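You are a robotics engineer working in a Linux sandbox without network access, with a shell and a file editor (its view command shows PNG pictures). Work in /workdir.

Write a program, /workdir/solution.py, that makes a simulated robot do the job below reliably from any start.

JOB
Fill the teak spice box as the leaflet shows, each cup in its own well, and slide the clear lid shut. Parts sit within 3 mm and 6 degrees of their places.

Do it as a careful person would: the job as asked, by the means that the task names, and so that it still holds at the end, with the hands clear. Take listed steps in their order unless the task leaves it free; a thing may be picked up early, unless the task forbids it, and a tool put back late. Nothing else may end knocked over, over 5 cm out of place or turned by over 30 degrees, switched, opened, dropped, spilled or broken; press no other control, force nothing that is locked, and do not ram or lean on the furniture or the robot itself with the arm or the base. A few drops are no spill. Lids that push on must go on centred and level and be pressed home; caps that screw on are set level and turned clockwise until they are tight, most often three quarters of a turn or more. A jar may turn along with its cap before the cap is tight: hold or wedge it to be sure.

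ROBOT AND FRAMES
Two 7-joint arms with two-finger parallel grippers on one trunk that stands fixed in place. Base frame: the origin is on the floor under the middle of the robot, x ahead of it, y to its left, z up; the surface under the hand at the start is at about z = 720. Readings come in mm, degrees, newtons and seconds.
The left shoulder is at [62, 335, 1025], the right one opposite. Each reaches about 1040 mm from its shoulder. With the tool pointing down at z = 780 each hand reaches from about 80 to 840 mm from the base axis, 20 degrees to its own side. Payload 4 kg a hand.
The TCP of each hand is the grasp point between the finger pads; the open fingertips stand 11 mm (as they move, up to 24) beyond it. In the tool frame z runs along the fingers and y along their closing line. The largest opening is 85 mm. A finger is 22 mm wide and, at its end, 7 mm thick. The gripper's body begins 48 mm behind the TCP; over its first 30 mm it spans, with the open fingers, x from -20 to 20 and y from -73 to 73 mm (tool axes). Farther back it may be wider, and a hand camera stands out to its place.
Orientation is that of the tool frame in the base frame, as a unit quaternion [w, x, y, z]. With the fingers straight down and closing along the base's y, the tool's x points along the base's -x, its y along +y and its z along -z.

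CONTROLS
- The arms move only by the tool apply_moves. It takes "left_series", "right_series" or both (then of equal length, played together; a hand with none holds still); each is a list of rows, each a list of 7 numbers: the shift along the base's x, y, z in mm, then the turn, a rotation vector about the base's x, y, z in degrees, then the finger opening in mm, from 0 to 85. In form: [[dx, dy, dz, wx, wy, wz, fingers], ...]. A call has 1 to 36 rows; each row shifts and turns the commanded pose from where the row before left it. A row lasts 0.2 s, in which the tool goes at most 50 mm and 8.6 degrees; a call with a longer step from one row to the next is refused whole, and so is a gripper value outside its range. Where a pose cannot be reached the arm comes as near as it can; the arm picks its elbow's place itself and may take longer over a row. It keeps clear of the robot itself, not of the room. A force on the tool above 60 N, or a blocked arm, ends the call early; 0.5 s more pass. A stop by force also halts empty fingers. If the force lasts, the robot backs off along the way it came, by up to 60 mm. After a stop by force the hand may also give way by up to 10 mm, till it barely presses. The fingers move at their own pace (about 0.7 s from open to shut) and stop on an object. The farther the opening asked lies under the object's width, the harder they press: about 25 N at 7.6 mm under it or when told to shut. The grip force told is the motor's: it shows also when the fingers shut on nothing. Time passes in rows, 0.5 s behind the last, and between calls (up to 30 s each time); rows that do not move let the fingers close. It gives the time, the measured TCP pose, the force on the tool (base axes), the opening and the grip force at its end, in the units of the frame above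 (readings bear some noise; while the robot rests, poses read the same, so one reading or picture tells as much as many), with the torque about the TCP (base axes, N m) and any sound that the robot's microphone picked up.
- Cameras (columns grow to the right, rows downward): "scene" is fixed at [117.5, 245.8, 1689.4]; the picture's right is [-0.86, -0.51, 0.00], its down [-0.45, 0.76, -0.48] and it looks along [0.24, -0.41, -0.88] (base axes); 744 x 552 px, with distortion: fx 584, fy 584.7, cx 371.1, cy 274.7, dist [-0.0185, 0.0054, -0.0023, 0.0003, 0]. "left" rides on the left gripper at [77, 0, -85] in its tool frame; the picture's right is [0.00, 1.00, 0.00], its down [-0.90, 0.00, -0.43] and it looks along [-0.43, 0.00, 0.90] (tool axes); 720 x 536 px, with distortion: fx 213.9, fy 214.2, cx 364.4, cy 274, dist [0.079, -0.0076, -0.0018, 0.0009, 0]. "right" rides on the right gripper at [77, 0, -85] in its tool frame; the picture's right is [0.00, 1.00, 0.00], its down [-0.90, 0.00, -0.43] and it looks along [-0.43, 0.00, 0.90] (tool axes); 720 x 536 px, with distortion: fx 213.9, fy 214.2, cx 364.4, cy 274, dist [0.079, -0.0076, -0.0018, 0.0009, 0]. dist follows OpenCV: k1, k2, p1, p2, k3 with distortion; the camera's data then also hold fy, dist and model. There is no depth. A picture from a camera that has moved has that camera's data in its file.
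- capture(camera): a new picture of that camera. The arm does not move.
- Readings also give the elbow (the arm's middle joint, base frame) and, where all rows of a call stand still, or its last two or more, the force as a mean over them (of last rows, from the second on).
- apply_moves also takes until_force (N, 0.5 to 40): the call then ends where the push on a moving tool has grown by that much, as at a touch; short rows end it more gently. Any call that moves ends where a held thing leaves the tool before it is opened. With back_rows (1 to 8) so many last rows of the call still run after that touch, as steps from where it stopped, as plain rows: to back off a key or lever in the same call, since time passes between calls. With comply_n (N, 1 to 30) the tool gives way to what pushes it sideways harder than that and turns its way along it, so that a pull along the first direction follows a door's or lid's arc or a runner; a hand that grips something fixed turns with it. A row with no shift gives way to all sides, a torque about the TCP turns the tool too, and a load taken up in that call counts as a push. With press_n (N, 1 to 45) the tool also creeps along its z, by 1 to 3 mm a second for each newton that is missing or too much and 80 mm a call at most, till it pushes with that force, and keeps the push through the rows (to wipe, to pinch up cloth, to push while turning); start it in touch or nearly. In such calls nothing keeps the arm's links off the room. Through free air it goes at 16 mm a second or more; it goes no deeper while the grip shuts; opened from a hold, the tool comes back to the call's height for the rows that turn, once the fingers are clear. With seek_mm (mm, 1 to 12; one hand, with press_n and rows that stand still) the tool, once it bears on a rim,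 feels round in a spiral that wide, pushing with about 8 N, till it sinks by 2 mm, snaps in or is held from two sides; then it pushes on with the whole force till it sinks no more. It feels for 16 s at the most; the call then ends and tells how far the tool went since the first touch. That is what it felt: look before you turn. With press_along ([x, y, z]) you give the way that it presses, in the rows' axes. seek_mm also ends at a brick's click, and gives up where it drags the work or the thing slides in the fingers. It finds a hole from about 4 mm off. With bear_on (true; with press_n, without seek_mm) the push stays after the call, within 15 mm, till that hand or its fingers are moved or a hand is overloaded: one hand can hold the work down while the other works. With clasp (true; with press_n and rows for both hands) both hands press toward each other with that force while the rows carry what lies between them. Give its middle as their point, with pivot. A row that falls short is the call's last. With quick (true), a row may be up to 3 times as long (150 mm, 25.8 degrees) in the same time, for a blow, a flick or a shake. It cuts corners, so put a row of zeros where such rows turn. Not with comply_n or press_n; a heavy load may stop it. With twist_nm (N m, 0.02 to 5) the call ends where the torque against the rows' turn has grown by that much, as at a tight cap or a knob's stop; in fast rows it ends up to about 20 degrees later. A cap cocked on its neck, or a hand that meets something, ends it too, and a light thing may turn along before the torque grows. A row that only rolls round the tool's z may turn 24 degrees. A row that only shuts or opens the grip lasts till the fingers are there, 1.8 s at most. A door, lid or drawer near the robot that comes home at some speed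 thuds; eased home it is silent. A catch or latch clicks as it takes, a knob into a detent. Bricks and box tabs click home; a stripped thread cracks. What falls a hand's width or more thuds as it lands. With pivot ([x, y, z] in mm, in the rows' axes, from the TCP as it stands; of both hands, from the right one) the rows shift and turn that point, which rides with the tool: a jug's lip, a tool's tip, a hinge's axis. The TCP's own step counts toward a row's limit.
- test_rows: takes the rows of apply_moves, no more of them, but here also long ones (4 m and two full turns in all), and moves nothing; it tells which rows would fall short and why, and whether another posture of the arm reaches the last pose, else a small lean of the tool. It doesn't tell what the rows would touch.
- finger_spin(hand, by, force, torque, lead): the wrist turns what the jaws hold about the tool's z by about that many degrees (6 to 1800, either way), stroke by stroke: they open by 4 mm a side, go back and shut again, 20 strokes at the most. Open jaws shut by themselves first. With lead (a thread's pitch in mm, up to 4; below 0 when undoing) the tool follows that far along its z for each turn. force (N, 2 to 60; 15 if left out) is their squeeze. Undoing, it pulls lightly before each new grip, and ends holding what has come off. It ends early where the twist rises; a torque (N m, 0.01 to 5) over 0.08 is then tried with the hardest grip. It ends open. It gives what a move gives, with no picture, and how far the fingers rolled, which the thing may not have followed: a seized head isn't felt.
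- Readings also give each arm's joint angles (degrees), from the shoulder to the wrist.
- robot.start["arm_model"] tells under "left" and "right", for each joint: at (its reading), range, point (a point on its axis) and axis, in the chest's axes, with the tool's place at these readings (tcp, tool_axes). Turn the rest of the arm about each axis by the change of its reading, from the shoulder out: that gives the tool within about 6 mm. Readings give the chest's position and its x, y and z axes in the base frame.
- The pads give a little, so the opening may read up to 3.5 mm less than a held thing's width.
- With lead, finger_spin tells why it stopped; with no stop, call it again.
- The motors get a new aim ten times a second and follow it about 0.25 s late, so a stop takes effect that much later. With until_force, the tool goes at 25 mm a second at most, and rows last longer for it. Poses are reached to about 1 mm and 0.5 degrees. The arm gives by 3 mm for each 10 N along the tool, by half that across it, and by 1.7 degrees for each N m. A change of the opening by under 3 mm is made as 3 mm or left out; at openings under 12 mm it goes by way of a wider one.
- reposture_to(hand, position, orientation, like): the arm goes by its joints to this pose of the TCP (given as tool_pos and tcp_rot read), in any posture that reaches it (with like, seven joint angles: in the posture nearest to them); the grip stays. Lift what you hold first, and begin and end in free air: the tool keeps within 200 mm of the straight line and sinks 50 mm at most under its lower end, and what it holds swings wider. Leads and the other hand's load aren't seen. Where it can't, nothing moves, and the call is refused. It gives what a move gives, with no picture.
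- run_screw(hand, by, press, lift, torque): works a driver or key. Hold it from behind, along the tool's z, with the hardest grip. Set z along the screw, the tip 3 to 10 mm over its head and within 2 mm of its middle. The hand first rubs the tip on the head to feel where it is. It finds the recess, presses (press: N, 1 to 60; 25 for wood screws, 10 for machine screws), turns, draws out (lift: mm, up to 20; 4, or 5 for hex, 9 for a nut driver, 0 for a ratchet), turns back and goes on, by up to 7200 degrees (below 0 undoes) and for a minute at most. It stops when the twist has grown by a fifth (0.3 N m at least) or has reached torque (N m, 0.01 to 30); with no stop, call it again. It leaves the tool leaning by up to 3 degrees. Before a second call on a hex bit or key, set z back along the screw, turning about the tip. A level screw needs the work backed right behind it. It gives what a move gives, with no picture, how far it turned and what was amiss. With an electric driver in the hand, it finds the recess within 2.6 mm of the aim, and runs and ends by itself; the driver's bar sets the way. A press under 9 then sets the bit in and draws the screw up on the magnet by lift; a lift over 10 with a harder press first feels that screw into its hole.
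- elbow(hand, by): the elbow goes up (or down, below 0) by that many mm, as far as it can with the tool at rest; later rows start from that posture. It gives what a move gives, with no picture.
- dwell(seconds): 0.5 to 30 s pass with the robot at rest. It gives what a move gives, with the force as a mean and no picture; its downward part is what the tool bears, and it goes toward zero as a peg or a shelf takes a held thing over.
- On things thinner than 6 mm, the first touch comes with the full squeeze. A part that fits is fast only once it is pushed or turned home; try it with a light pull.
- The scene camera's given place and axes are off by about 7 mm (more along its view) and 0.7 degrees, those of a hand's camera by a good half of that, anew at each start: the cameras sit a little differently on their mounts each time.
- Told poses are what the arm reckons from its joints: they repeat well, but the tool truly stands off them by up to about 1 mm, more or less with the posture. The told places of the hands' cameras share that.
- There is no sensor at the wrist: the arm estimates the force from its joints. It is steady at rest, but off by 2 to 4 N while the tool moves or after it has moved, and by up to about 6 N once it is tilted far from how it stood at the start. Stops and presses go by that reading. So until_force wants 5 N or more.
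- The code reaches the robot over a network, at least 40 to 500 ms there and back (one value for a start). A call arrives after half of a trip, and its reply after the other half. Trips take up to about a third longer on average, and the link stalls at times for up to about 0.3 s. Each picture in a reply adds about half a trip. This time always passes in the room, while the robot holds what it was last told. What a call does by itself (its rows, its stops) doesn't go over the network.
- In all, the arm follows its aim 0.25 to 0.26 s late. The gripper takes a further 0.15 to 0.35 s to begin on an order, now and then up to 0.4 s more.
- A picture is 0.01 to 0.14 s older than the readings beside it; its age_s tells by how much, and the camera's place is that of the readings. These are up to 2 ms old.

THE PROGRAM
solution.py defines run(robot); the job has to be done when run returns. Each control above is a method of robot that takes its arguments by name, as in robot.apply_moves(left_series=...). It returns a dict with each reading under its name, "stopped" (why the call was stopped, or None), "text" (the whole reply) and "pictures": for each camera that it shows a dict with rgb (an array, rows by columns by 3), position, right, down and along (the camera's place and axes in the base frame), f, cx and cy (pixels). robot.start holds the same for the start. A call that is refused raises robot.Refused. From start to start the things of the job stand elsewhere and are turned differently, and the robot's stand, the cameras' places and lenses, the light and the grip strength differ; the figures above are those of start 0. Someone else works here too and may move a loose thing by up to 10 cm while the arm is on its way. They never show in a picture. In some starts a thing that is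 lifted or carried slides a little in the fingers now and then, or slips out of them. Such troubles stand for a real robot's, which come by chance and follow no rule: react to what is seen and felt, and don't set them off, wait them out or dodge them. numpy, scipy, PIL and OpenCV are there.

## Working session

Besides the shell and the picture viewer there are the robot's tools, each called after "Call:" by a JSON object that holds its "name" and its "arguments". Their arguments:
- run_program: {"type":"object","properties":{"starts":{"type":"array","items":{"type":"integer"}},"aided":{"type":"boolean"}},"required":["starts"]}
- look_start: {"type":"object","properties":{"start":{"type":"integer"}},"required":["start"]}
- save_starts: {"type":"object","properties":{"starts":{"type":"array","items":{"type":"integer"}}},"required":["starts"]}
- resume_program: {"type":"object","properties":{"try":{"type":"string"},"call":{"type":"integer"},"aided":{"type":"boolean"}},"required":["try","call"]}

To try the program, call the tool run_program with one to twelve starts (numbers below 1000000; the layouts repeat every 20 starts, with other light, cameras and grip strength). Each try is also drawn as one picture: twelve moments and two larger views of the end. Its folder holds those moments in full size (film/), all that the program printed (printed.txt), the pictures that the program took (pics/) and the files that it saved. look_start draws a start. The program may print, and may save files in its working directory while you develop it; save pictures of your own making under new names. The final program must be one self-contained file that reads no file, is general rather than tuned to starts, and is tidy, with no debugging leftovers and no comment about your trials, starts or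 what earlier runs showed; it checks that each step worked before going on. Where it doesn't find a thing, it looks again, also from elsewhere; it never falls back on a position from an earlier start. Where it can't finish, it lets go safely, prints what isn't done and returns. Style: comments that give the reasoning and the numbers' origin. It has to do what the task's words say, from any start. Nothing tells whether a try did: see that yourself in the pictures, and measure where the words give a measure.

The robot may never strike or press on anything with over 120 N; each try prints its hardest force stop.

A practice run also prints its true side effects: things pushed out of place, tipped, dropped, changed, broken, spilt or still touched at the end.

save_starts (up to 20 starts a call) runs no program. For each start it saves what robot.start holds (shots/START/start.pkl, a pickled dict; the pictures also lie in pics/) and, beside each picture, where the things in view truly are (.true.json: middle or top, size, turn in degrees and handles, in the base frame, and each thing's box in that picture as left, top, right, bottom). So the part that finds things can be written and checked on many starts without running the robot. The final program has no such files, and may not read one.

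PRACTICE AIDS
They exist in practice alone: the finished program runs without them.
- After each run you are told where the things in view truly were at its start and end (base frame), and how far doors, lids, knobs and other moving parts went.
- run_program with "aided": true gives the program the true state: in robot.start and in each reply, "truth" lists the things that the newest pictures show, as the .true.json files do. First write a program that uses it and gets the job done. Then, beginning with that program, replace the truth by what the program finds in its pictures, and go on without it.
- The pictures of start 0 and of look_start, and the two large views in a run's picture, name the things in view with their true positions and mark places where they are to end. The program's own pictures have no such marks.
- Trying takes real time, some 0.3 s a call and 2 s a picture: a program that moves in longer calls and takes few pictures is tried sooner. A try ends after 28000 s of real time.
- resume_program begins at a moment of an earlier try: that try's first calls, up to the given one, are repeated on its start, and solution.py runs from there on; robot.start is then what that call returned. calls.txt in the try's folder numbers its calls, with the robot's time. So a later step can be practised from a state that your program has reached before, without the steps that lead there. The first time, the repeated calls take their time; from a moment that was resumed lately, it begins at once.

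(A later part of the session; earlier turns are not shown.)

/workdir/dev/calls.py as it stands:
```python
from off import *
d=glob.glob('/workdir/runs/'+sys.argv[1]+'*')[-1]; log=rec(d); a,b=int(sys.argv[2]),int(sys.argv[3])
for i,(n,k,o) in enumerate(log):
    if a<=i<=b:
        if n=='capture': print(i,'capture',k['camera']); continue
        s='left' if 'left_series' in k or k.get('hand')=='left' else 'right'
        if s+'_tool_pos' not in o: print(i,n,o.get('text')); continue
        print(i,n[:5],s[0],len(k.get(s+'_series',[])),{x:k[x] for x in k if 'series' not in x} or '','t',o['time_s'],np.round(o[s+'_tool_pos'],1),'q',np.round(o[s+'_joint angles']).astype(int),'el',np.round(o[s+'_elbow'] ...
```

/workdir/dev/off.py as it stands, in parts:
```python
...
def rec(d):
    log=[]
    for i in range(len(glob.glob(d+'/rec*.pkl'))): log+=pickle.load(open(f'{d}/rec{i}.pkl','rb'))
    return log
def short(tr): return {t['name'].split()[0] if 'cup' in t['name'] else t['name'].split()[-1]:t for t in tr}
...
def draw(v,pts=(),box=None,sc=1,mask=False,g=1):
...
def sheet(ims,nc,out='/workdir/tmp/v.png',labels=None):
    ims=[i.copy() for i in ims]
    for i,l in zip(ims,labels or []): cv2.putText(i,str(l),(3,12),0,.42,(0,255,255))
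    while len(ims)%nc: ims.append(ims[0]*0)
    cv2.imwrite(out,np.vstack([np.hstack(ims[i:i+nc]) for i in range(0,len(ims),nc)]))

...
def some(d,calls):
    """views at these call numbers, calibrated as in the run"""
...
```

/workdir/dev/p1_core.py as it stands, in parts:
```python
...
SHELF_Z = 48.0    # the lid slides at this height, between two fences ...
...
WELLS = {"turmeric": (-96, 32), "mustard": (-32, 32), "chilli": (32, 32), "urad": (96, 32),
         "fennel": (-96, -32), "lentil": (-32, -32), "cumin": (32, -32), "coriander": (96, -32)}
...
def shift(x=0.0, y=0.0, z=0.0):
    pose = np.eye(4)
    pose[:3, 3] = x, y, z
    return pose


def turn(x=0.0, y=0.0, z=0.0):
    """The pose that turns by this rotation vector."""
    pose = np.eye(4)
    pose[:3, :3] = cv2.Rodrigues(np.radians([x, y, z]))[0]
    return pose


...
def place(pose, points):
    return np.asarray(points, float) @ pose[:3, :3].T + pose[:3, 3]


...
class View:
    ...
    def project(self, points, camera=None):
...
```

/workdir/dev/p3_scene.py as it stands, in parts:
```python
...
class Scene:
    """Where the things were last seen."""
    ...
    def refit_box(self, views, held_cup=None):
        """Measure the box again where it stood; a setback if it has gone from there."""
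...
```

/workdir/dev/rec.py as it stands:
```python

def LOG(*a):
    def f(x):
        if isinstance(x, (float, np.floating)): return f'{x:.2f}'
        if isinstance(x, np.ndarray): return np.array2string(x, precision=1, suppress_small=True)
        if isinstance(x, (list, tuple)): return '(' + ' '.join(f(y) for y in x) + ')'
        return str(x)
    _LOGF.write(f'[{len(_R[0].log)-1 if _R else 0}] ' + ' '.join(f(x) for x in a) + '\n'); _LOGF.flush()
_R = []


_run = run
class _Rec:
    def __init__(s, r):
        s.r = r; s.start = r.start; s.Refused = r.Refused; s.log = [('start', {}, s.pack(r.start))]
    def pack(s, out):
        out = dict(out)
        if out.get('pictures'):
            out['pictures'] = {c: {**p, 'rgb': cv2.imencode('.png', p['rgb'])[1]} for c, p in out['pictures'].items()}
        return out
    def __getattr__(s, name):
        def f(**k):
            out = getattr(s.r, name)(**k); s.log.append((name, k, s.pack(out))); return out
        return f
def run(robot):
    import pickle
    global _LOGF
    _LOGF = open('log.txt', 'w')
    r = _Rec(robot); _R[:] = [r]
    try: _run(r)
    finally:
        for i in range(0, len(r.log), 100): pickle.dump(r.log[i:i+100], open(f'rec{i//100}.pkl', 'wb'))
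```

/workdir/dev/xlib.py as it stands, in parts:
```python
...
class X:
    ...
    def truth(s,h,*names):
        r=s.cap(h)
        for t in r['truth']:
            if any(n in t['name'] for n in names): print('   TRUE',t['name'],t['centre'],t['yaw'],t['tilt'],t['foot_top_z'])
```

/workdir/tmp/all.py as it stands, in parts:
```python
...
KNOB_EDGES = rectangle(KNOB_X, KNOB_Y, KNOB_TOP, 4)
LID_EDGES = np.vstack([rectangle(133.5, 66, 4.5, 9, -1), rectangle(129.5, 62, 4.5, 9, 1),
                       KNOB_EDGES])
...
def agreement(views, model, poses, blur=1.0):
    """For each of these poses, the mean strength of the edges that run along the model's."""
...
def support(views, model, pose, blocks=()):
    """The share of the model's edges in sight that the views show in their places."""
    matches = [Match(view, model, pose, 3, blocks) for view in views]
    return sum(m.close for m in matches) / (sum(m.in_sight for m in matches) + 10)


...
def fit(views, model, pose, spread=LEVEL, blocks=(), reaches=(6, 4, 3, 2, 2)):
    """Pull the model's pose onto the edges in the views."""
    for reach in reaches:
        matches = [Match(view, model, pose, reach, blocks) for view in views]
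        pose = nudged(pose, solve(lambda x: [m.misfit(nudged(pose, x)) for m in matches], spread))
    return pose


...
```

```bash
cd /workdir/dev; grep -B3 "SETBACK" ../runs/011_start58/log.txt | cut -c1-150; tail -42 ../runs/011_start58/log.txt | cut -c1-150 | grep -v "seated"; echo ======; grep -B2 -m1 SETBACK ../runs/011_start52/log.txt | cut -c1-150; awk '/plan coriander/{f=1} f' ../runs/011_start52/log.txt | grep -v "seated\|resync\|board\|leaflet\| cup " | cut -c1-170
```

```text
[94] box support (0.75 0.77) [-0.3  0.2  0.9] 0.00
[94] well touching 0.75 [-0.4 -1. ] 0.28 [-0.1 -0.1  6. ]
[97] seated? urad 1 0.44 0.70 [ 2.3 -2.6  1.3]
[97] SETBACK the cup has not stayed in its well
--
[185] plan cumin left 4.17 58.00 0.00 -60.00
[187] cup refit 0.63 [-0.8 -0.5  0.5] 0.00
[189] cup refit 0.70 [-1.1 -0.6  0.5] 0.00
[194] SETBACK the left hand did not arrive: stopped in row 12 (left hand): the held thing left the tool; the commanded pose is now the measured one
[253] well hovering 57.27 [1.2 0. ] 0.74 [ 0.1 -0.9  2.8]
[256] in hand 0.60 [-1.6  0.6  1.3] 0.00 0.57
[256] box support (0.64 0.64) [-0.1  0.3  0.8] -0.08
[256] well touching 0.23 [-1.1  1. ] 0.31 [ 0.6 -0.5  5. ]
[260] resync [-1.   0.3  0.9] [-0.2  0.1 -0.1]
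[262] resync [ 0.8  0.  -1.3] [-0.1  0.   0.3]
[267] box support (0.81 0.81) [ 0.3 -0.7  0.7] 0.22
[267] colours 8 {'tur': 1.2, 'mus': 0.6, 'chi': 0.2, 'ura': 0.5, 'fen': 2.0, 'len': 2.5, 'cum': 0.5, 'cor': 0.6}
[268] resync [ 0.8 -0.  -1.2] [ 0.   0.2 -0.1]
[270] lid refit 0.66 0.93 [-0.  -0.4 -0.2] [-0.2 -0.   0. ]
[272] lid refit 0.67 0.94 [-0.   0.3  0.2] [-0. -0.  0.]
[278] lid refit 0.52 0.47 [ 0.1  0.5 -0.6] [-0.2 -0.4  0.3]
[278] box support (0.75 0.76) [ 0.6 -0.8  1.7] 0.02
[280] lid refit 0.55 0.49 [-0.2  0.   0.2] [-0.2 -0.1  0.2]
[280] box support (0.80 0.81) [0.  0.4 1.6] -0.04
[281] resync [ 0.8 -0.8  0.5] [ 0.1 -0.1 -0.1]
[285] lid refit 0.56 0.46 [ 2.5 -0.2  0.1] [ 0.  -0.9 -0.1]
[285] slide 257.03 -0.20 48.72 [ 0.1 -1.  -0.2] [ 0.3 -0.3 -2. ]
[290] lid refit 0.52 0.55 [-2.5 -0.3  1.8] [ 0.  -1.1  0. ]
[290] box support (0.70 0.69) [-0.9  0.4  1.1] 0.07
[290] slide 5.48 0.97 50.46 [ 0.  -1.1  0.1] [-0.3  0.3 -1.9]
[296] box support (0.69 0.68) [0.2 0.4 1.1] 0.09
[296] colours 8 {'tur': 1.3, 'mus': 1.1, 'chi': 2.3, 'ura': 0.6, 'fen': 1.9, 'len': 2.4, 'cum': 2.2, 'cor': 0.7}
[296] lid refit 0.52 0.52 [-1.9  2.2  4.1] [-2.2 -2.6  1.1]
[296] lid at [ 2.5  1.8 52.1] -2.03
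======
[91] cup refit 0.46 [ 1.4 -1.4 -0.9] 0.00
[93] cup refit 0.09 [ 1.5 -1.  -0.9] 0.00
[93] SETBACK the cup is not where it was
[193] plan coriander right 7.88 58.00 0.00 135.00
[207] in hand 0.46 [ 0.5 -0.2 -1. ] -0.74 0.71
[207] box support (0.68 0.67) [0.8 0.7 1.2] -0.14
[207] well hovering 55.76 [0.7 0.5] 0.38 [ 0.1 -2.5 -2.2]
[210] in hand 0.48 [ 1.6 -0.  -1.4] -0.00 0.55
[210] box support (0.72 0.32) [-0.3 -0.   0.1] 0.11
[210] well touching -1.84 [ 1.3 -0.2] 0.20 [ 2.2 -2.  -1.3]
[218] box support (0.69 0.70) [ 0.3 -0.4  0.2] -0.23
[218] colours 8 {'tur': 1.2, 'mus': 0.6, 'chi': 1.4, 'ura': 2.0, 'fen': 0.5, 'len': 0.9, 'cum': 0.8, 'cor': 2.5}
[218] room [0. 0. 0.] 50.00
[221] box support (0.60 0.60) [0.  0.4 0.9] 0.22
[229] turned [-2.5 -1.  -0.2] -2.89
[233] box support (0.67 0.67) [-0.   0.2 -0.1] 0.07
[233] colours 8 {'tur': 0.6, 'mus': 0.5, 'chi': 0.7, 'ura': 0.3, 'fen': 0.4, 'len': 1.2, 'cum': 1.3, 'cor': 2.3}
[235] lid refit 0.51 0.81 [ 0.6 -0.2  0.2] [ 0.2  0.3 -0. ]
[237] lid refit 0.57 0.85 [-0.  -0.1 -0. ] [-0.2 -0.1  0.1]
[243] lid refit 0.60 0.64 [0.2 0.1 1. ] [ 0.1 -0.2 -0.2]
[243] box support (0.66 0.66) [-0.7  0.4  0.7] 0.02
[245] lid refit 0.63 0.66 [-1.7 -0.1  1. ] [ 0.2 -0.2  0.1]
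[245] box support (0.61 0.61) [0.  0.1 0.6] 0.08
[249] lid refit 0.59 0.68 [ 1.7  0.3 -1.3] [-0.3  0.1  0.1]
[249] slide 255.92 -0.33 47.49 [-0.6  0.4  0.1] [ 1.  -1.5  0.4]
[253] lid refit 0.58 0.61 [-0.6  0.5 -1.4] [ 0.5 -0.6 -0.3]
[253] box support (0.68 0.68) [ 0.1 -1.1  0.8] -0.06
[253] slide 10.09 -1.32 47.52 [ 0.7 -0.3 -0.3] [-1.1 -1.8 -2. ]
[256] lid refit 0.55 0.64 [ 0.4 -0.1 -0.3] [ 0.3 -0.   0.1]
[256] box support (0.61 0.60) [ 0.2 -0.   0.4] -0.01
[256] slide 4.81 -0.17 47.50 [ 0.5 -0.4  0. ] [ 1.4 -0.8 -3.8]
[263] box support (0.66 0.66) [ 0.3 -0.   0.1] 0.06
[263] colours 8 {'tur': 1.1, 'mus': 2.5, 'chi': 2.3, 'ura': 0.4, 'fen': 1.3, 'len': 1.6, 'cum': 2.2, 'cor': 1.6}
[263] lid refit 0.54 0.51 [-0.6 -0.3  7. ] [0.5 3.4 0.3]
[263] lid at [ 3.6 -0.3 55.3] None
[265] lid refit 0.61 0.62 [ 0.3 -0.9 -1.6] [-1.9 -2.1 -0.1]
[268] lid refit 0.56 0.50 [-0.1  0.6 -1.6] [ 0.7  1.  -0.1]
[272] lid refit 0.52 0.46 [-1.1 -0.6 -1.8] [-0.2 -1.9 -0.4]
[272] box support (0.65 0.58) [1.  0.1 1.7] -0.06
[272] slide 2.12 -0.58 50.96 [-0.5  0.4 -0.2] [1.  2.  1.1]
[278] box support (0.63 0.63) [-1.3 -0.1  0.2] 0.01
[278] colours 8 {'tur': 1.1, 'cum': 2.5, 'chi': 2.3, 'ura': 0.4, 'fen': 1.2, 'len': 1.6, 'mus': 2.3, 'cor': 1.8}
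[278] SETBACK the mustard is not in its well
[307] box support (0.63 0.63) [0.  0.  0.5] 0.02
[307] lid (0.48 0.22 0.19 0.17) [ 458.8 -227.7  778.5]
[307] colours 8 {'tur': 1.3, 'mus': 1.2, 'chi': 1.8, 'ura': 0.5, 'fen': 1.0, 'len': 1.2, 'cum': 1.9, 'cor': 0.8}
[311] box support (0.60 0.59) [-0.   0.1  0.1] 0.12
[311] colours 8 {'tur': 1.8, 'mus': 1.9, 'chi': 2.2, 'ura': 1.3, 'fen': 1.2, 'len': 2.2, 'cum': 2.3, 'cor': 1.9}
[311] lid refit 0.54 0.65 [-2.1  0.   6.4] [1.3 2.6 0.3]
[311] lid at [ 2.4 -0.6 56.2] None
[313] lid refit 0.60 0.65 [ 1.4 -0.5 -2.4] [-2.6 -1.5 -0. ]
[315] lid refit 0.56 0.53 [ 0.1  0.3 -1.4] [ 0.9  0.8 -0. ]
[319] lid refit 0.52 0.47 [-1.  -0.6 -1.2] [ 0.2 -1.6 -0.1]
[319] box support (0.61 0.61) [-0.1  0.4  0.7] -0.09
[319] slide 3.47 -0.33 51.20 [-0.2  0.6 -0.2] [ 0.7 -2.4  1.7]
[326] box support (0.64 0.64) [ 0.1 -0.2 -0. ] -0.03
[326] colours 8 {'tur': 1.0, 'mus': 2.5, 'chi': 2.3, 'ura': 0.4, 'fen': 1.2, 'len': 1.7, 'cum': 2.1, 'cor': 1.7}
[326] lid refit 0.53 0.43 [-0.8 -0.6  6.5] [0.5 3.7 0.3]
[326] SETBACK the lid is not where it should be
[352] box support (0.56 0.56) [ 0.2 -0.3  0.5] 0.08
[352] lid (0.45 0.22 0.18 0.15) [ 458.8 -227.8  779.1]
[352] colours 8 {'tur': 1.1, 'mus': 0.9, 'chi': 2.2, 'ura': 0.3, 'fen': 1.3, 'len': 0.9, 'cum': 1.6, 'cor': 0.6}
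[356] box support (0.62 0.62) [-0.2  0.5  0.1] 0.05
[356] colours 7 {'tur': 1.1, 'mus': 2.5, 'chi': 2.2, 'fen': 1.4, 'len': 1.5, 'cum': 2.0, 'cor': 1.7}
[356] SETBACK the urad is not in its well
[386] box support (0.58 0.58) [0.  0.  0.6] 0.04
[386] lid (0.46 0.18 0.18 0.15) [ 459.1 -227.6  778.9]
[386] colours 8 {'tur': 1.1, 'mus': 1.2, 'chi': 2.3, 'ura': 0.4, 'fen': 1.6, 'len': 1.0, 'cum': 1.9, 'cor': 0.6}
[391] box support (0.58 0.59) [ 0.1  0.2 -0.1] 0.01
[391] colours 8 {'tur': 1.2, 'mus': 2.4, 'chi': 2.1, 'fen': 4.6, 'ura': 1.7, 'len': 1.8, 'cum': 2.1, 'cor': 2.0}
[391] SETBACK the urad is not in its well
[421] box support (0.60 0.60) [-0.1  0.   0.6] 0.05
[421] lid (0.48 0.23 0.21 0.17) [ 459.  -227.5  778.6]
[421] colours 9 {'tur': 1.3, 'mus': 1.2, 'chi': 1.8, 'ura': 0.6, 'fen': 0.9, 'len': 1.3, 'cum': 1.8, 'cor': 0.8}
[425] box support (0.59 0.59) [-0.1  0.2  0.2] 0.01
[425] colours 8 {'tur': 1.8, 'mus': 1.9, 'chi': 2.2, 'ura': 1.1, 'fen': 1.3, 'len': 3.1, 'cum': 2.4, 'cor': 1.9}
[425] lid refit 0.54 0.61 [-2.3 -0.   6.4] [1.3 2.5 0.3]
[425] lid at [ 2.6 -0.7 56.2] None
[427] lid refit 0.60 0.62 [-1.3  0.  -1.8] [ 0.8 -0.1 -0.2]
[429] lid refit 0.56 0.47 [ 2.7  0.2 -2.9] [-2.3  0.3  0.2]
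[434] lid refit 0.50 0.47 [-1.5 -1.3 -0.4] [ 0.1 -2.8 -0.4]
[434] box support (0.62 0.63) [0.  0.2 0.5] -0.02
[434] slide 2.95 -0.58 51.43 [-0.4  0.2 -0.2] [ 2.3 -0.7 -1. ]
[440] box support (0.64 0.64) [-0. -0.  0.] 0.01
[440] colours 8 {'tur': 1.1, 'mus': 2.5, 'chi': 2.3, 'ura': 0.4, 'fen': 1.2, 'len': 1.6, 'cum': 2.1, 'cor': 1.7}
[440] lid refit 0.54 0.48 [-0.5 -0.2  6.5] [0.2 3.5 0.5]
[440] lid at [ 4.  -0.2 54.9] None
[442] lid refit 0.61 0.64 [ 0.2 -0.8 -0.9] [-1.6 -2.2 -0.3]
[444] lid refit 0.56 0.51 [ 0.  -0.1 -1. ] [ 0.4 -0.1 -0. ]
[448] lid refit 0.51 0.48 [ 0.2 -0.5  0.1] [-1.  -0.5 -0.2]
[448] box support (0.59 0.58) [-0.4  0.   0.3] 0.03
[448] slide 4.98 -1.01 53.56 [-1.9  0.8  0.2] [ 1.2 -2.2 -0.3]
[454] box support (0.65 0.65) [ 0.5 -0.1 -0. ] -0.03
[454] colours 8 {'tur': 1.1, 'mus': 2.5, 'chi': 2.3, 'ura': 0.4, 'fen': 1.2, 'len': 1.6, 'cum': 2.0, 'cor': 1.7}
[454] lid refit 0.53 0.46 [-0.  -0.4  6.9] [0.1 3.4 0.5]
[454] lid at [ 3.9 -0.3 55.3] None
[456] lid refit 0.61 0.60 [-0.1 -0.6 -1. ] [-1.  -1.3 -0.3]
[458] lid refit 0.56 0.52 [ 0.   0.5 -1.8] [ 0.4  0.8 -0. ]
[462] lid refit 0.52 0.47 [-0.1 -0.  -5.6] [ 1.  -3.3 -0.4]
[462] box support (0.60 0.59) [-0.3  0.1  0.6] 0.02
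[462] slide 4.69 0.10 47.58 [ 0.7 -0.4 -0.1] [ 1.  -2.6  3.6]
[468] box support (0.65 0.65) [ 0.2 -0.1  0.1] 0.00
[468] colours 8 {'tur': 1.1, 'mus': 2.4, 'chi': 2.3, 'ura': 0.4, 'fen': 1.2, 'len': 1.7, 'cum': 2.2, 'cor': 1.7}
[468] lid refit 0.53 0.49 [-0.1 -0.2  6.5] [-0.1  3.3  0.5]
[468] lid at [ 4.2 -0.1 55. ] None
[471] lid refit 0.60 0.64 [-2.5 -0.6 -0.5] [ 1.4 -0.9 -0.4]
[473] lid refit 0.57 0.51 [ 2.6 -0.2 -1.8] [-2.7 -1.9  0.1]
[477] lid refit 0.53 0.57 [ 0.1  1.  -6. ] [ 2.1 -0.7 -0.3]
[477] box support (0.56 0.56) [-0.5  0.2  0.4] -0.02
[477] slide 4.84 0.06 47.37 [ 0.7 -0.3  0. ] [ 0.5 -0.4  1.5]
[483] box support (0.64 0.64) [ 0.5 -0.1 -0. ] -0.02
[483] colours 8 {'tur': 1.1, 'mus': 2.6, 'chi': 2.2, 'ura': 0.4, 'fen': 1.4, 'len': 1.6, 'cum': 2.1, 'cor': 1.7}
[483] lid refit 0.52 0.47 [-0.3 -0.1  6.8] [0.2 3.2 0.5]
[483] lid at [ 3.7 -0.  55.2] None
[485] lid refit 0.60 0.64 [-2.4 -0.6 -0.7] [ 1.3 -0.7 -0.4]
[487] lid refit 0.57 0.56 [ 2.7  0.1 -2.2] [-2.   0.3  0.2]
[491] lid refit 0.53 0.49 [ 0.6  1.1 -5.7] [ 1.  -3.1 -0.1]
[491] box support (0.66 0.66) [ 0.1 -0.1  0.5] 0.02
[491] slide 5.18 0.14 47.30 [ 0.6 -0.4 -0.1] [ 2.6 -2.7  0.5]
[497] box support (0.60 0.60) [-0.2 -0.   0.2] -0.04
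[497] colours 8 {'tur': 1.1, 'mus': 2.6, 'chi': 2.3, 'ura': 0.4, 'fen': 1.2, 'len': 1.6, 'cum': 2.2, 'cor': 1.7}
[497] lid refit 0.53 0.50 [-0.5 -0.   6.5] [0.1 3.4 0.5]
[497] lid at [ 4.1 -0.  54.8] None
[499] lid refit 0.60 0.65 [-2.5 -0.6 -0.2] [ 1.5 -1.1 -0.5]
[501] lid refit 0.56 0.52 [ 2.5  0.4 -2.6] [-2.4  0.7  0.4]
[505] lid refit 0.53 0.46 [ 0.8  0.2 -0.6] [-0.3 -1.5  0.1]
[505] box support (0.58 0.58) [-0.2 -0.1  0.4] 0.05
[505] slide 5.34 -0.49 51.15 [-0.9  0.9  0.1] [ 1.8 -4.3  1.2]
[511] box support (0.65 0.65) [ 0.2  0.3 -0.1] 0.01
[511] colours 8 {'tur': 1.1, 'mus': 2.5, 'chi': 2.3, 'ura': 0.4, 'fen': 1.3, 'len': 1.6, 'cum': 2.0, 'cor': 1.7}
[511] lid refit 0.52 0.48 [-0.5  0.3  6.5] [0.1 3.3 0.5]
[511] lid at [ 3.8 -0.  55. ] None
[513] lid refit 0.60 0.64 [ 0.  -1.1 -1. ] [-1.1 -1.5 -0.2]
[515] lid refit 0.56 0.53 [ 0.4  0.1 -0.9] [0.2 0.2 0. ]
[519] lid refit 0.53 0.54 [-1.5  0.9 -2.3] [ 0.8 -1.3 -0.1]
[519] box support (0.54 0.54) [-0.2 -0.   0.6] 0.00
[519] slide 2.72 -0.54 51.21 [-0.1  0.2 -0. ] [ 2.6 -0.6  1.3]
[525] box support (0.62 0.63) [-0.  -0.2  0.1] -0.03
[525] colours 8 {'tur': 1.1, 'mus': 2.5, 'chi': 2.3, 'ura': 0.4, 'fen': 1.3, 'len': 1.7, 'cum': 1.9, 'cor': 1.7}
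[525] lid refit 0.53 0.51 [-1.  -0.1  6.7] [0.3 3.  0.4]
[525] lid at [ 3.5  0.1 55.1] None
[527] lid refit 0.61 0.62 [-1.9 -0.7 -0.5] [ 1.1 -0.6 -0.4]
[530] lid refit 0.57 0.50 [ 2.2  0.2 -2.3] [-2.   0.2  0.3]
[534] lid refit 0.50 0.46 [ 0.5  0.7 -1.3] [ 0.  -1.8  0.1]
[534] box support (0.59 0.60) [-0.2  0.   0.3] 0.01
[534] slide 5.10 -0.31 51.02 [-0.8  0.9  0.1] [ 1.5 -2.   2.1]
[542] box support (0.65 0.65) [0.4 0.  0.1] -0.01
[542] colours 8 {'tur': 1.1, 'mus': 2.5, 'chi': 2.3, 'ura': 0.4, 'fen': 1.3, 'len': 1.6, 'cum': 2.1, 'cor': 1.7}
[542] lid refit 0.53 0.51 [-0.2  0.   6.6] [0.2 3.5 0.4]
[542] lid at [ 3.9  0.  54.9] None
[544] lid refit 0.61 0.67 [-0.5 -0.6 -0.9] [-1.1 -1.4 -0.1]
[546] lid refit 0.57 0.55 [ 0.5 -0.  -1.1] [ 0.2 -0.1 -0.1]
[550] lid refit 0.54 0.52 [ 0.9  0.5 -1.5] [-0.4 -1.2  0.1]
[550] box support (0.58 0.57) [-0.6  0.2  0.4] 0.02
[550] slide 5.54 -0.31 51.33 [-1.1  0.8  0.2] [1.6 0.5 0.5]
[557] box support (0.65 0.65) [ 0.4 -0.2  0.1] -0.02
[557] colours 8 {'tur': 1.2, 'mus': 2.5, 'chi': 2.3, 'ura': 0.4, 'fen': 1.3, 'len': 1.7, 'cum': 2.0, 'cor': 1.7}
[557] lid refit 0.52 0.47 [-0.4 -0.2  6.5] [0.1 3.3 0.5]
[557] lid at [ 3.7  0.1 54.8] None
[559] lid refit 0.61 0.63 [-0.  -0.8 -0.9] [-1.4 -1.7 -0.2]
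[561] lid refit 0.57 0.57 [ 0.3  0.2 -1.1] [0.6 0.5 0. ]
[565] lid refit 0.51 0.53 [-3.2 -0.9  0.6] [ 0.2 -1.7 -0.2]
[565] box support (0.61 0.60) [-0.3  0.1  0.4] 0.02
[565] slide 1.58 -0.77 53.72 [-0.6  0.3  0.1] [ 1.1 -0.3 -0.5]
[571] box support (0.64 0.64) [0.3 0.1 0.1] -0.05
[571] colours 8 {'tur': 1.2, 'mus': 2.5, 'chi': 2.4, 'ura': 0.4, 'fen': 1.2, 'len': 1.6, 'cum': 2.0, 'cor': 1.7}
[571] lid refit 0.53 0.48 [-0.7 -0.   6.7] [0.3 3.4 0.4]
[571] lid at [ 3.6 -0.1 55. ] None
[574] lid refit 0.61 0.64 [ 0.1 -0.7 -0.9] [-0.9 -1.1 -0.1]
[576] lid refit 0.56 0.59 [ 0.4  0.1 -1.4] [-0.1 -0.3 -0. ]
[580] lid refit 0.53 0.52 [-0.2 -0.5 -2.2] [ 0.2 -1.4 -0.1]
[580] box support (0.59 0.59) [-0.4 -0.1  0.2] 0.06
[580] slide 4.41 -0.65 51.04 [-0.6  0.7  0.1] [ 1.2 -1.6 -1. ]
[586] box support (0.65 0.65) [0.3 0.1 0.1] -0.01
[586] colours 8 {'tur': 1.1, 'mus': 2.6, 'chi': 2.3, 'ura': 0.4, 'fen': 1.2, 'len': 1.6, 'cum': 2.1, 'cor': 1.7}
[586] lid refit 0.53 0.49 [-0.7 -0.2  7. ] [0.5 3.5 0.4]
[586] lid at [ 3.5 -0.2 55.1] None
[588] lid refit 0.60 0.64 [ 0.2 -0.6 -1.3] [-1.8 -2.1 -0.2]
[590] lid refit 0.57 0.55 [ 0.2  0.  -1.5] [0.6 0.8 0. ]
[595] lid refit 0.51 0.48 [-0.9  0.1 -1. ] [ 0.2 -2.  -0.3]
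[595] box support (0.59 0.59) [-0.4 -0.1  0.3] -0.00
[595] slide 3.66 -0.61 50.92 [-0.3  0.5 -0.1] [ 3.2 -0.6  1.7]
[601] box support (0.64 0.64) [0.4 0.1 0.1] -0.05
[601] colours 8 {'tur': 1.1, 'mus': 2.5, 'chi': 2.3, 'ura': 0.4, 'fen': 1.2, 'len': 1.7, 'cum': 2.1, 'cor': 1.7}
[601] lid refit 0.53 0.48 [-0.4 -0.1  7.2] [0.3 3.2 0.5]
[601] lid at [ 3.7 -0.2 55.4] None
[603] lid refit 0.61 0.60 [-3.2 -0.4 -1.7] [ 1.7 -0.3 -0.5]
[605] lid refit 0.57 0.51 [ 3.4 -0.3 -3.3] [-3.4 -1.6  0.2]
[610] lid refit 0.48 0.48 [-2.1  0.5 -0.5] [ 1.8  2.2 -0.2]
[610] box support (0.60 0.60) [-0.2  0.1  0.2] 0.04
[610] slide 2.15 0.02 50.99 [0.3 3.4 0.2] [ 1.6 -0.1 -0.4]
[616] box support (0.66 0.66) [ 0.3 -0.1  0.1] 0.02
[616] colours 8 {'tur': 1.1, 'mus': 2.6, 'chi': 2.3, 'ura': 0.5, 'fen': 1.3, 'len': 1.7, 'cum': 2.0, 'cor': 1.7}
[616] lid refit 0.53 0.52 [-0.5 -0.5  7. ] [0.5 3.6 0.3]
[616] lid at [ 3.7 -0.4 55.2] None
[618] lid refit 0.60 0.59 [-0.  -0.9 -1.3] [-1.7 -2.2 -0.2]
[620] lid refit 0.55 0.53 [-0.   0.3 -2.4] [0.6 1.4 0. ]
[624] lid refit 0.50 0.43 [-3.   0.1 -3.7] [ 1.4 -3.8 -1. ]
[624] SETBACK the lid is not where it should be
```

View /workdir/runs/011_start52/film.png

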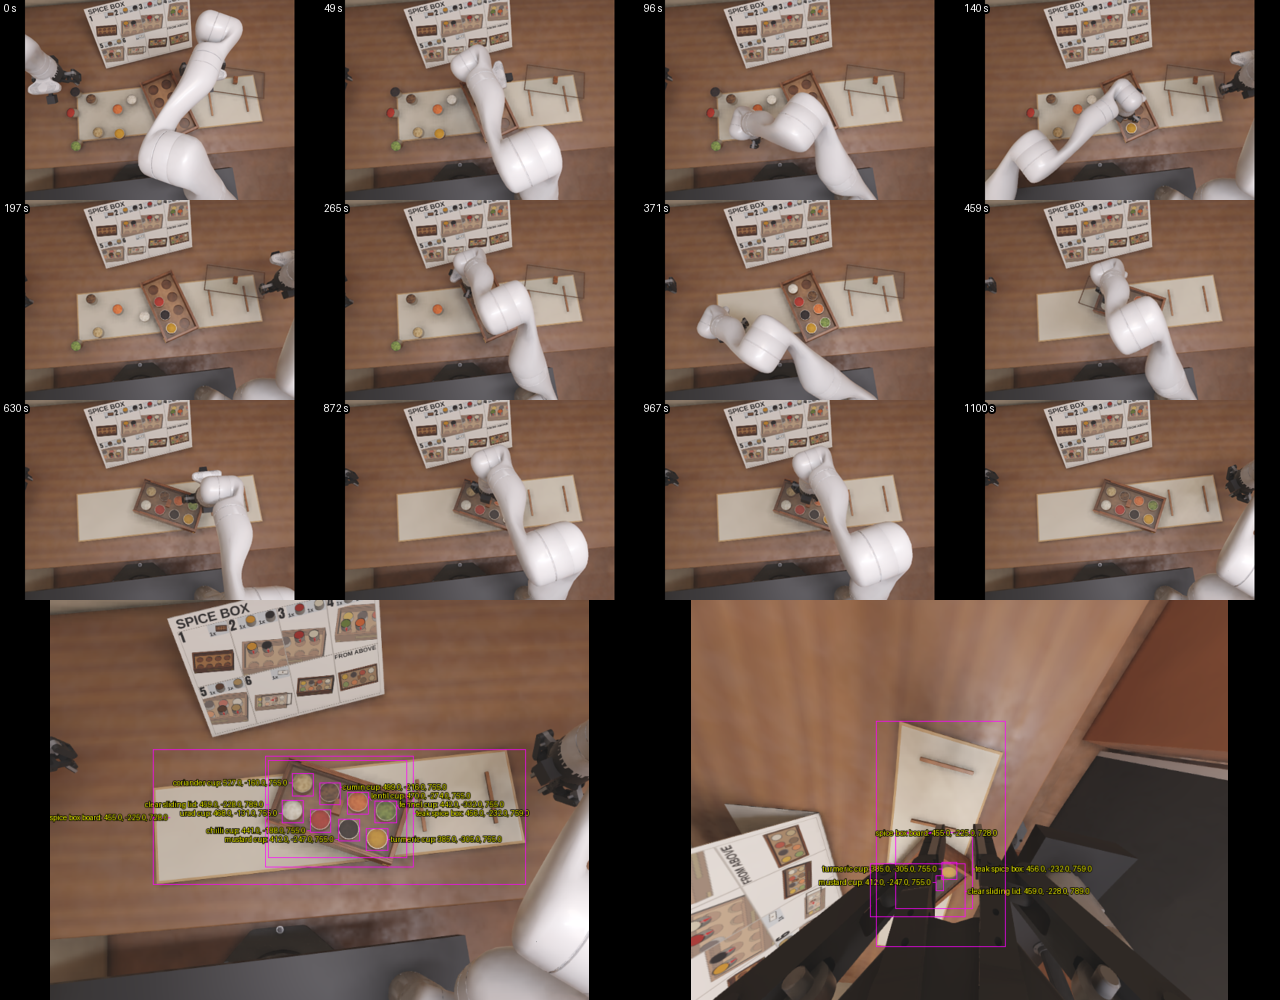

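```bash
cd /workdir/dev; grep "SETBACK\|plan\|relay\|refit\|in hand\|well" ../runs/011_start40/log.txt | cut -c1-110; grep " cup 0.* -1[5-9]" ../runs/011_start40/log.txt; cat > t23.py <<'E'
from off import *
d=glob.glob('/workdir/runs/'+sys.argv[1]+'*')[-1]; name=sys.argv[2]; last=None
for i,(n,k,o) in enumerate(rec(d)):
    T=short(o.get('truth',[]))
    if name in T:
        s=(T[name]['centre'],T[name]['tilt'])
        if s!=last: print(i,s,place(inv(shift(*T['box']['centre'][:2],728.6)@turn(z=T['box']['yaw'])),s[0]).round() if 'box' in T else '')
        last=s
E
python3 t23.py 011_start40 turmeric
```

```text
[29] plan turmeric left 7.69 58.00 0.00 -135.00
[34] cup refit 0.59 [1.6 0.1 1.2] 0.00
[36] cup refit 0.59 [ 1.3 -0.   1.2] 0.00
[42] SETBACK the left hand did not arrive: stopped in row 6 (left hand): the held thing left the tool; the com
[74] plan turmeric left 7.87 58.00 0.00 -135.00
[79] cup refit 0.53 [ 1.4 -0.2  0.9] 0.00
[81] cup refit 0.60 [ 0.1 -0.2  0.9] 0.00
[86] SETBACK the left hand did not arrive: stopped in row 11 (left hand): the held thing left the tool; the co
[114] relay turmeric right 19.05 51.00 15.00 [370.  -60.  764.6]
[117] cup refit 0.64 [-0.4  5.2 -0.5] 22.39
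[119] cup refit 0.48 [-0.7  5.8 -0.7] 23.70
[121] SETBACK a finger met something on its way down
[156] relay turmeric right 18.07 51.00 15.00 [370.  -60.  764.6]
[158] cup refit 0.70 [-1.9 -0.6 -4.4] 24.85
[160] cup refit 0.54 [-1.9 -0.7 -3.7] 23.74
[163] SETBACK the fingers did not close on the cup
[192] relay turmeric right 25.81 51.00 15.00 [370.  -60.  764.6]
[195] cup refit 0.71 [-1.2 -0.7 -1.8] 22.93
[197] cup refit 0.53 [-2.6 -1.8 -5.9] 22.66
[200] SETBACK a finger met something on its way down
[235] relay turmeric right 23.45 51.00 15.00 [370.  -60.  764.6]
[237] cup refit 0.70 [-1.7 -2.3 -5.3] 22.36
[240] cup refit 0.52 [-2.2 -2.9 -5.5] 22.17
[242] SETBACK a finger met something on its way down
[29] cup 0.60 [ 264.8 -191.7  736.8] 2.15
[74] cup 0.61 [ 273.9 -180.9  737.2] 2.40
[114] cup 0.46 [ 380.6 -172.1  755. ] 23.11
[156] cup 0.53 [ 380.7 -170.9  758. ] 20.97
[192] cup 0.62 [ 380.3 -169.5  760. ] 23.00
[235] cup 0.62 [ 376.6 -169.3  759.7] 22.80
0 ([265.0, -192.0, 738.0], 0) [ -63. -140.    9.]
39 ([266.0, -191.0, 738.0], 0) [ -64. -139.    9.]
40 ([266.0, -191.0, 753.0], 0) [ -64. -139.   24.]
41 ([265.0, -192.0, 752.0], 0) [ -63. -140.   23.]
42 ([274.0, -181.0, 738.0], 0) [ -75. -133.    9.]
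85 ([274.0, -182.0, 754.0], 0) [ -74. -132.   25.]
86 ([381.0, -171.0, 761.0], 23) [-96. -27.  32.]
124 ([381.0, -170.0, 761.0], 23) [-96. -27.  32.]
162 ([381.0, -170.0, 761.0], 22) [-96. -27.  32.]
163 ([380.0, -170.0, 762.0], 19) [-96. -28.  33.]
165 ([380.0, -170.0, 761.0], 21) [-96. -28.  32.]
166 ([379.0, -170.0, 761.0], 21) [-95. -29.  32.]
202 ([378.0, -170.0, 761.0], 21) [-96. -27.  32.]
203 ([376.0, -170.0, 761.0], 21) [-95. -28.  32.]
244 ([376.0, -169.0, 761.0], 21) [-96. -27.  32.]
245 ([374.0, -169.0, 761.0], 21) [-96. -27.  32.]
```

```bash
cd /workdir/dev; for a in 120 161 199; do python3 calls.py 011_start40 $a $((a+4)) | sed 's/q \[[^]]*\] el \[[^]]*\]//' | cut -c1-250; done; python3 calls.py 011_start52 250 256 | sed 's/q \[[^]]*\] el \[[^]]*\]//' | cut -c1-250; cat > t18.py <<'E'
from off import *
V=some('011_start40',[117,119,158,160,195,197])
ims=[]
for v in V:
    c=v.project(np.array(v.truth['turmeric']['centre']))
    ims.append(draw(v,[],(c[0]-100,c[1]-70,200,170),2))
sheet(ims,3)
E
python3 t18.py
```

```text
120 apply r 2  t 307.2 [ 377.1 -168.   798.6]  F [ 1.7 -0.9  3. ] op 51.2 
121 apply r 6 {'until_force': 6.0} t 309.0 [ 376.4 -168.3  787.1]  F [ 1.8 -0.6  0. ] op 51.2 stopped in row 4 (right hand): the force on the tool changed by as much as was asked; the commanded pose now lies on the row's line, as far along as the too
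122 apply r 1  t 310.1 [ 376.6 -168.2  787.1]  F [ 1.  -2.6  0.5] op 50.7 
123 apply r 1  t 311.3 [ 375.1 -169.6  786.8]  F [-0.7 -4.6  1.5] op 55.2 
124 apply r 6  t 313.3 [ 376.5 -167.4  832.4]  F [1.  0.7 0.2] op 56.0 
161 apply r 2  t 414.5 [ 376.  -171.   798.7]  F [ 0.9  0.3 -0.3] op 50.7 
162 apply r 6 {'until_force': 6.0} t 416.6 [ 376.5 -171.8  775. ]  F [0.5 0.4 0.5] op 50.7 
163 apply r 1  t 417.8 [ 376.5 -171.7  776.9]  F [0.1 1.4 6.8] op 48.7 
164 apply r 1  t 418.9 [ 376.5 -171.6  776.9]  F [0.1 1.5 6.8] op 48.4 
165 apply r 1  t 420.7 [ 377.  -172.   776.7]  F [3.8 0.7 1.1] op 52.9 
199 apply r 2  t 513.7 [ 374.3 -170.2  798.6]  F [ 3.9  0.  -0.1] op 50.4 
200 apply r 6 {'until_force': 6.0} t 515.2 [ 374.2 -169.8  790.6]  F [3.2 1.4 1.2] op 50.7 stopped in row 4 (right hand): the force on the tool changed by as much as was asked; the commanded pose now lies on the row's line, as far along as the tool g
201 apply r 1  t 516.2 [ 374.2 -169.9  790.3]  F [3.7 1.6 1.3] op 50.7 
202 apply r 1  t 517.7 [ 374.7 -170.8  790.2]  F [ 4.5 -0.3  0.1] op 55.2 
203 apply r 6  t 519.8 [ 373.4 -170.1  835.4]  F [ 1.7  0.6 -0.7] op 56.0 
250 apply r 2  t 451.4 [567.6   0.1 809. ]  F [ 0.2 -0.5 -1.6] op 18.0 
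251 apply r 36 {'until_force': 6.0} t 459.2 [ 491.3 -160.7  809.2]  F [-0.7  2.  -1.8] op 18.0 
252 apply r 15 {'until_force': 6.0} t 462.9 [ 461.8 -222.8  809.4]  F [-1.1 -1.8 -2. ] op 18.0 stopped in row 15 (right hand): the force on the tool changed by as much as was asked; the commanded pose now lies on the row's line, as far along as the t
253 capture right
254 apply r 2  t 464.2 [ 463.  -219.8  809.8]  F [ 0.7 -1.  -2. ] op 18.0 
255 apply r 11 {'until_force': 6.0} t 467.0 [ 459.3 -227.4  809.9]  F [ 1.4 -0.8 -3.8] op 18.0 
256 capture right
```

View /workdir/tmp/v.png

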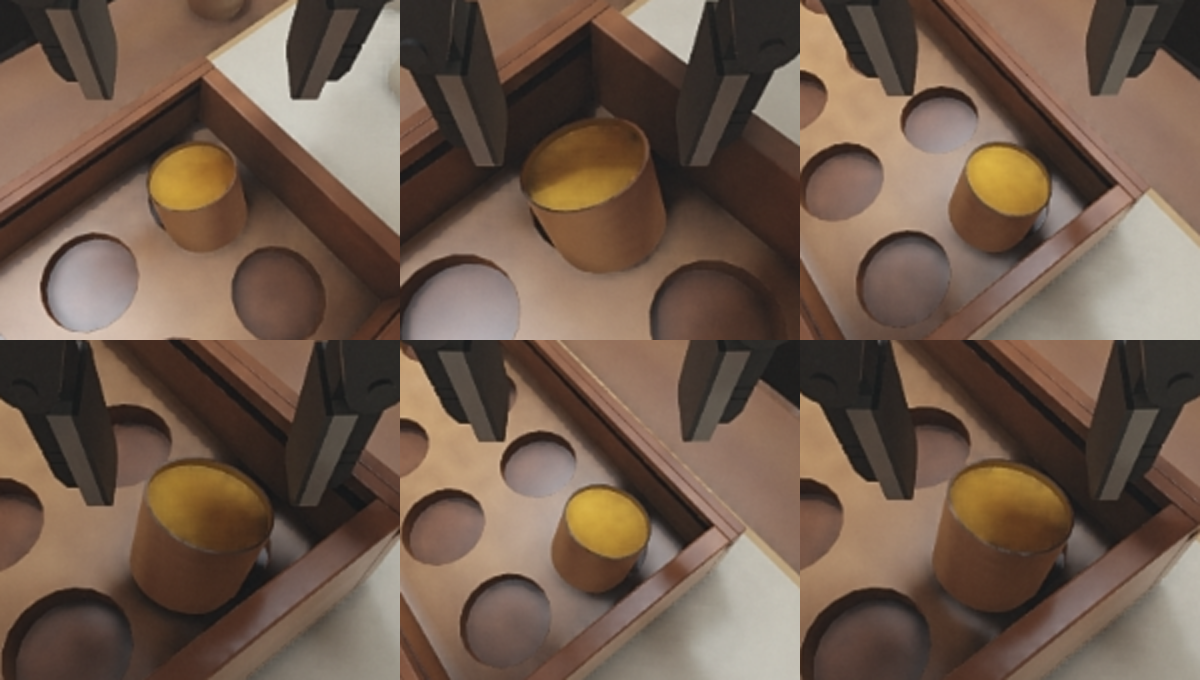

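```bash
cd /workdir/dev; cat > t24.py <<'E'
from off import *
ends=LID_EDGES[:len(LID_EDGES)-len(KNOB_EDGES)]; ends=ends[ends[:,3]==0]
def test(d,a,b):
    d=glob.glob('/workdir/runs/'+d+'*')[-1]
    log=rec(d); caps=[i for i,(n,k,o) in enumerate(log) if n=='capture' and a<i<=b]
    V=some(d,caps); s=Scene(); T={}
    for v in V: T.update(v.truth)
    tb=s.box=shift(*T['box']['centre'][:2],728.6)@turn(z=T['box']['yaw']); s.filled=list(WELLS); s.refit_box(V)
    xs=np.arange(-4,250,.5); poses=np.array([s.box@shift(x,0,SHELF_Z) for x in xs])
    out=[]
    for m in (ends[ends[:,0]<0],ends[ends[:,0]>0],KNOB_EDGES,np.vstack([ends,KNOB_EDGES])):
        sc=agreement(V,m,poses); i=sc.argmax(); f=fit(V,m,poses[i],(2,0,0,0,0,0),reaches=(3,2,2))
        out.append(f'{xs[i]:.1f}/{(inv(s.box)@f)[0,3]:.1f} {sc[i]:.2f} {support(V,m,f):.2f}')
    print(len(V),' | '.join(out),place(inv(tb),T['lid']['centre']) if 'lid' in T else '')
    return V,s
ims=[]
for a in [('011_start52',257,263),('011_start52',307,311),('011_start52',278,307),('011_start58',291,296),('011_start58',260,267),('011_start52',229,233)]:
    V,s=test(*a)
    if len(V)==2 and len(ims)<3:
        for v in V[-1:]:
            c=v.project(s.box[:3,3]+[0,0,50]); ims.append(draw(v,[place(s.box@shift(4.5,0,48),np.vstack([ends,KNOB_EDGES])[:,:3])],(c[0]-160,c[1]-160,320,320),2))
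sheet(ims[::2],2)
E
python3 t24.py | grep -v "box supp"
```

```text
2 -2.0/-1.9 0.80 0.52 | 5.5/5.3 0.53 0.53 | 5.5/4.8 0.39 0.57 | 4.5/5.0 0.48 0.37 [ 4.01 -1.38 60.4 ]
2 -1.0/-0.6 0.78 0.55 | 5.0/5.0 0.55 0.61 | 4.5/4.8 0.33 0.60 | 4.5/4.9 0.49 0.48 [ 4.91 -0.94 60.4 ]
10 0.5/-1.7 0.53 0.25 | 6.5/6.3 0.51 0.11 | 4.0/3.9 0.44 0.63 | 4.0/3.9 0.48 0.40 [ 4.91 -0.94 60.4 ]
2 -1.0/-1.5 0.62 0.39 | 5.5/5.0 0.60 0.10 | 4.5/4.8 0.32 0.64 | 0.0/0.0 0.43 0.42 [ 4.    0.14 60.4 ]
2 -0.5/-0.5 0.40 0.38 | -4.0/-5.9 0.58 0.46 | 100.5/101.1 0.18 0.42 | -4.0/-5.9 0.32 0.37 [-140.17  260.27   18.4 ]
2 -4.0/-1.6 0.52 0.29 | -4.0/-4.2 0.47 0.34 | 123.0/123.5 0.21 0.25 | -4.0/-4.2 0.31 0.26 [-243.14 -210.93   17.4 ]
```

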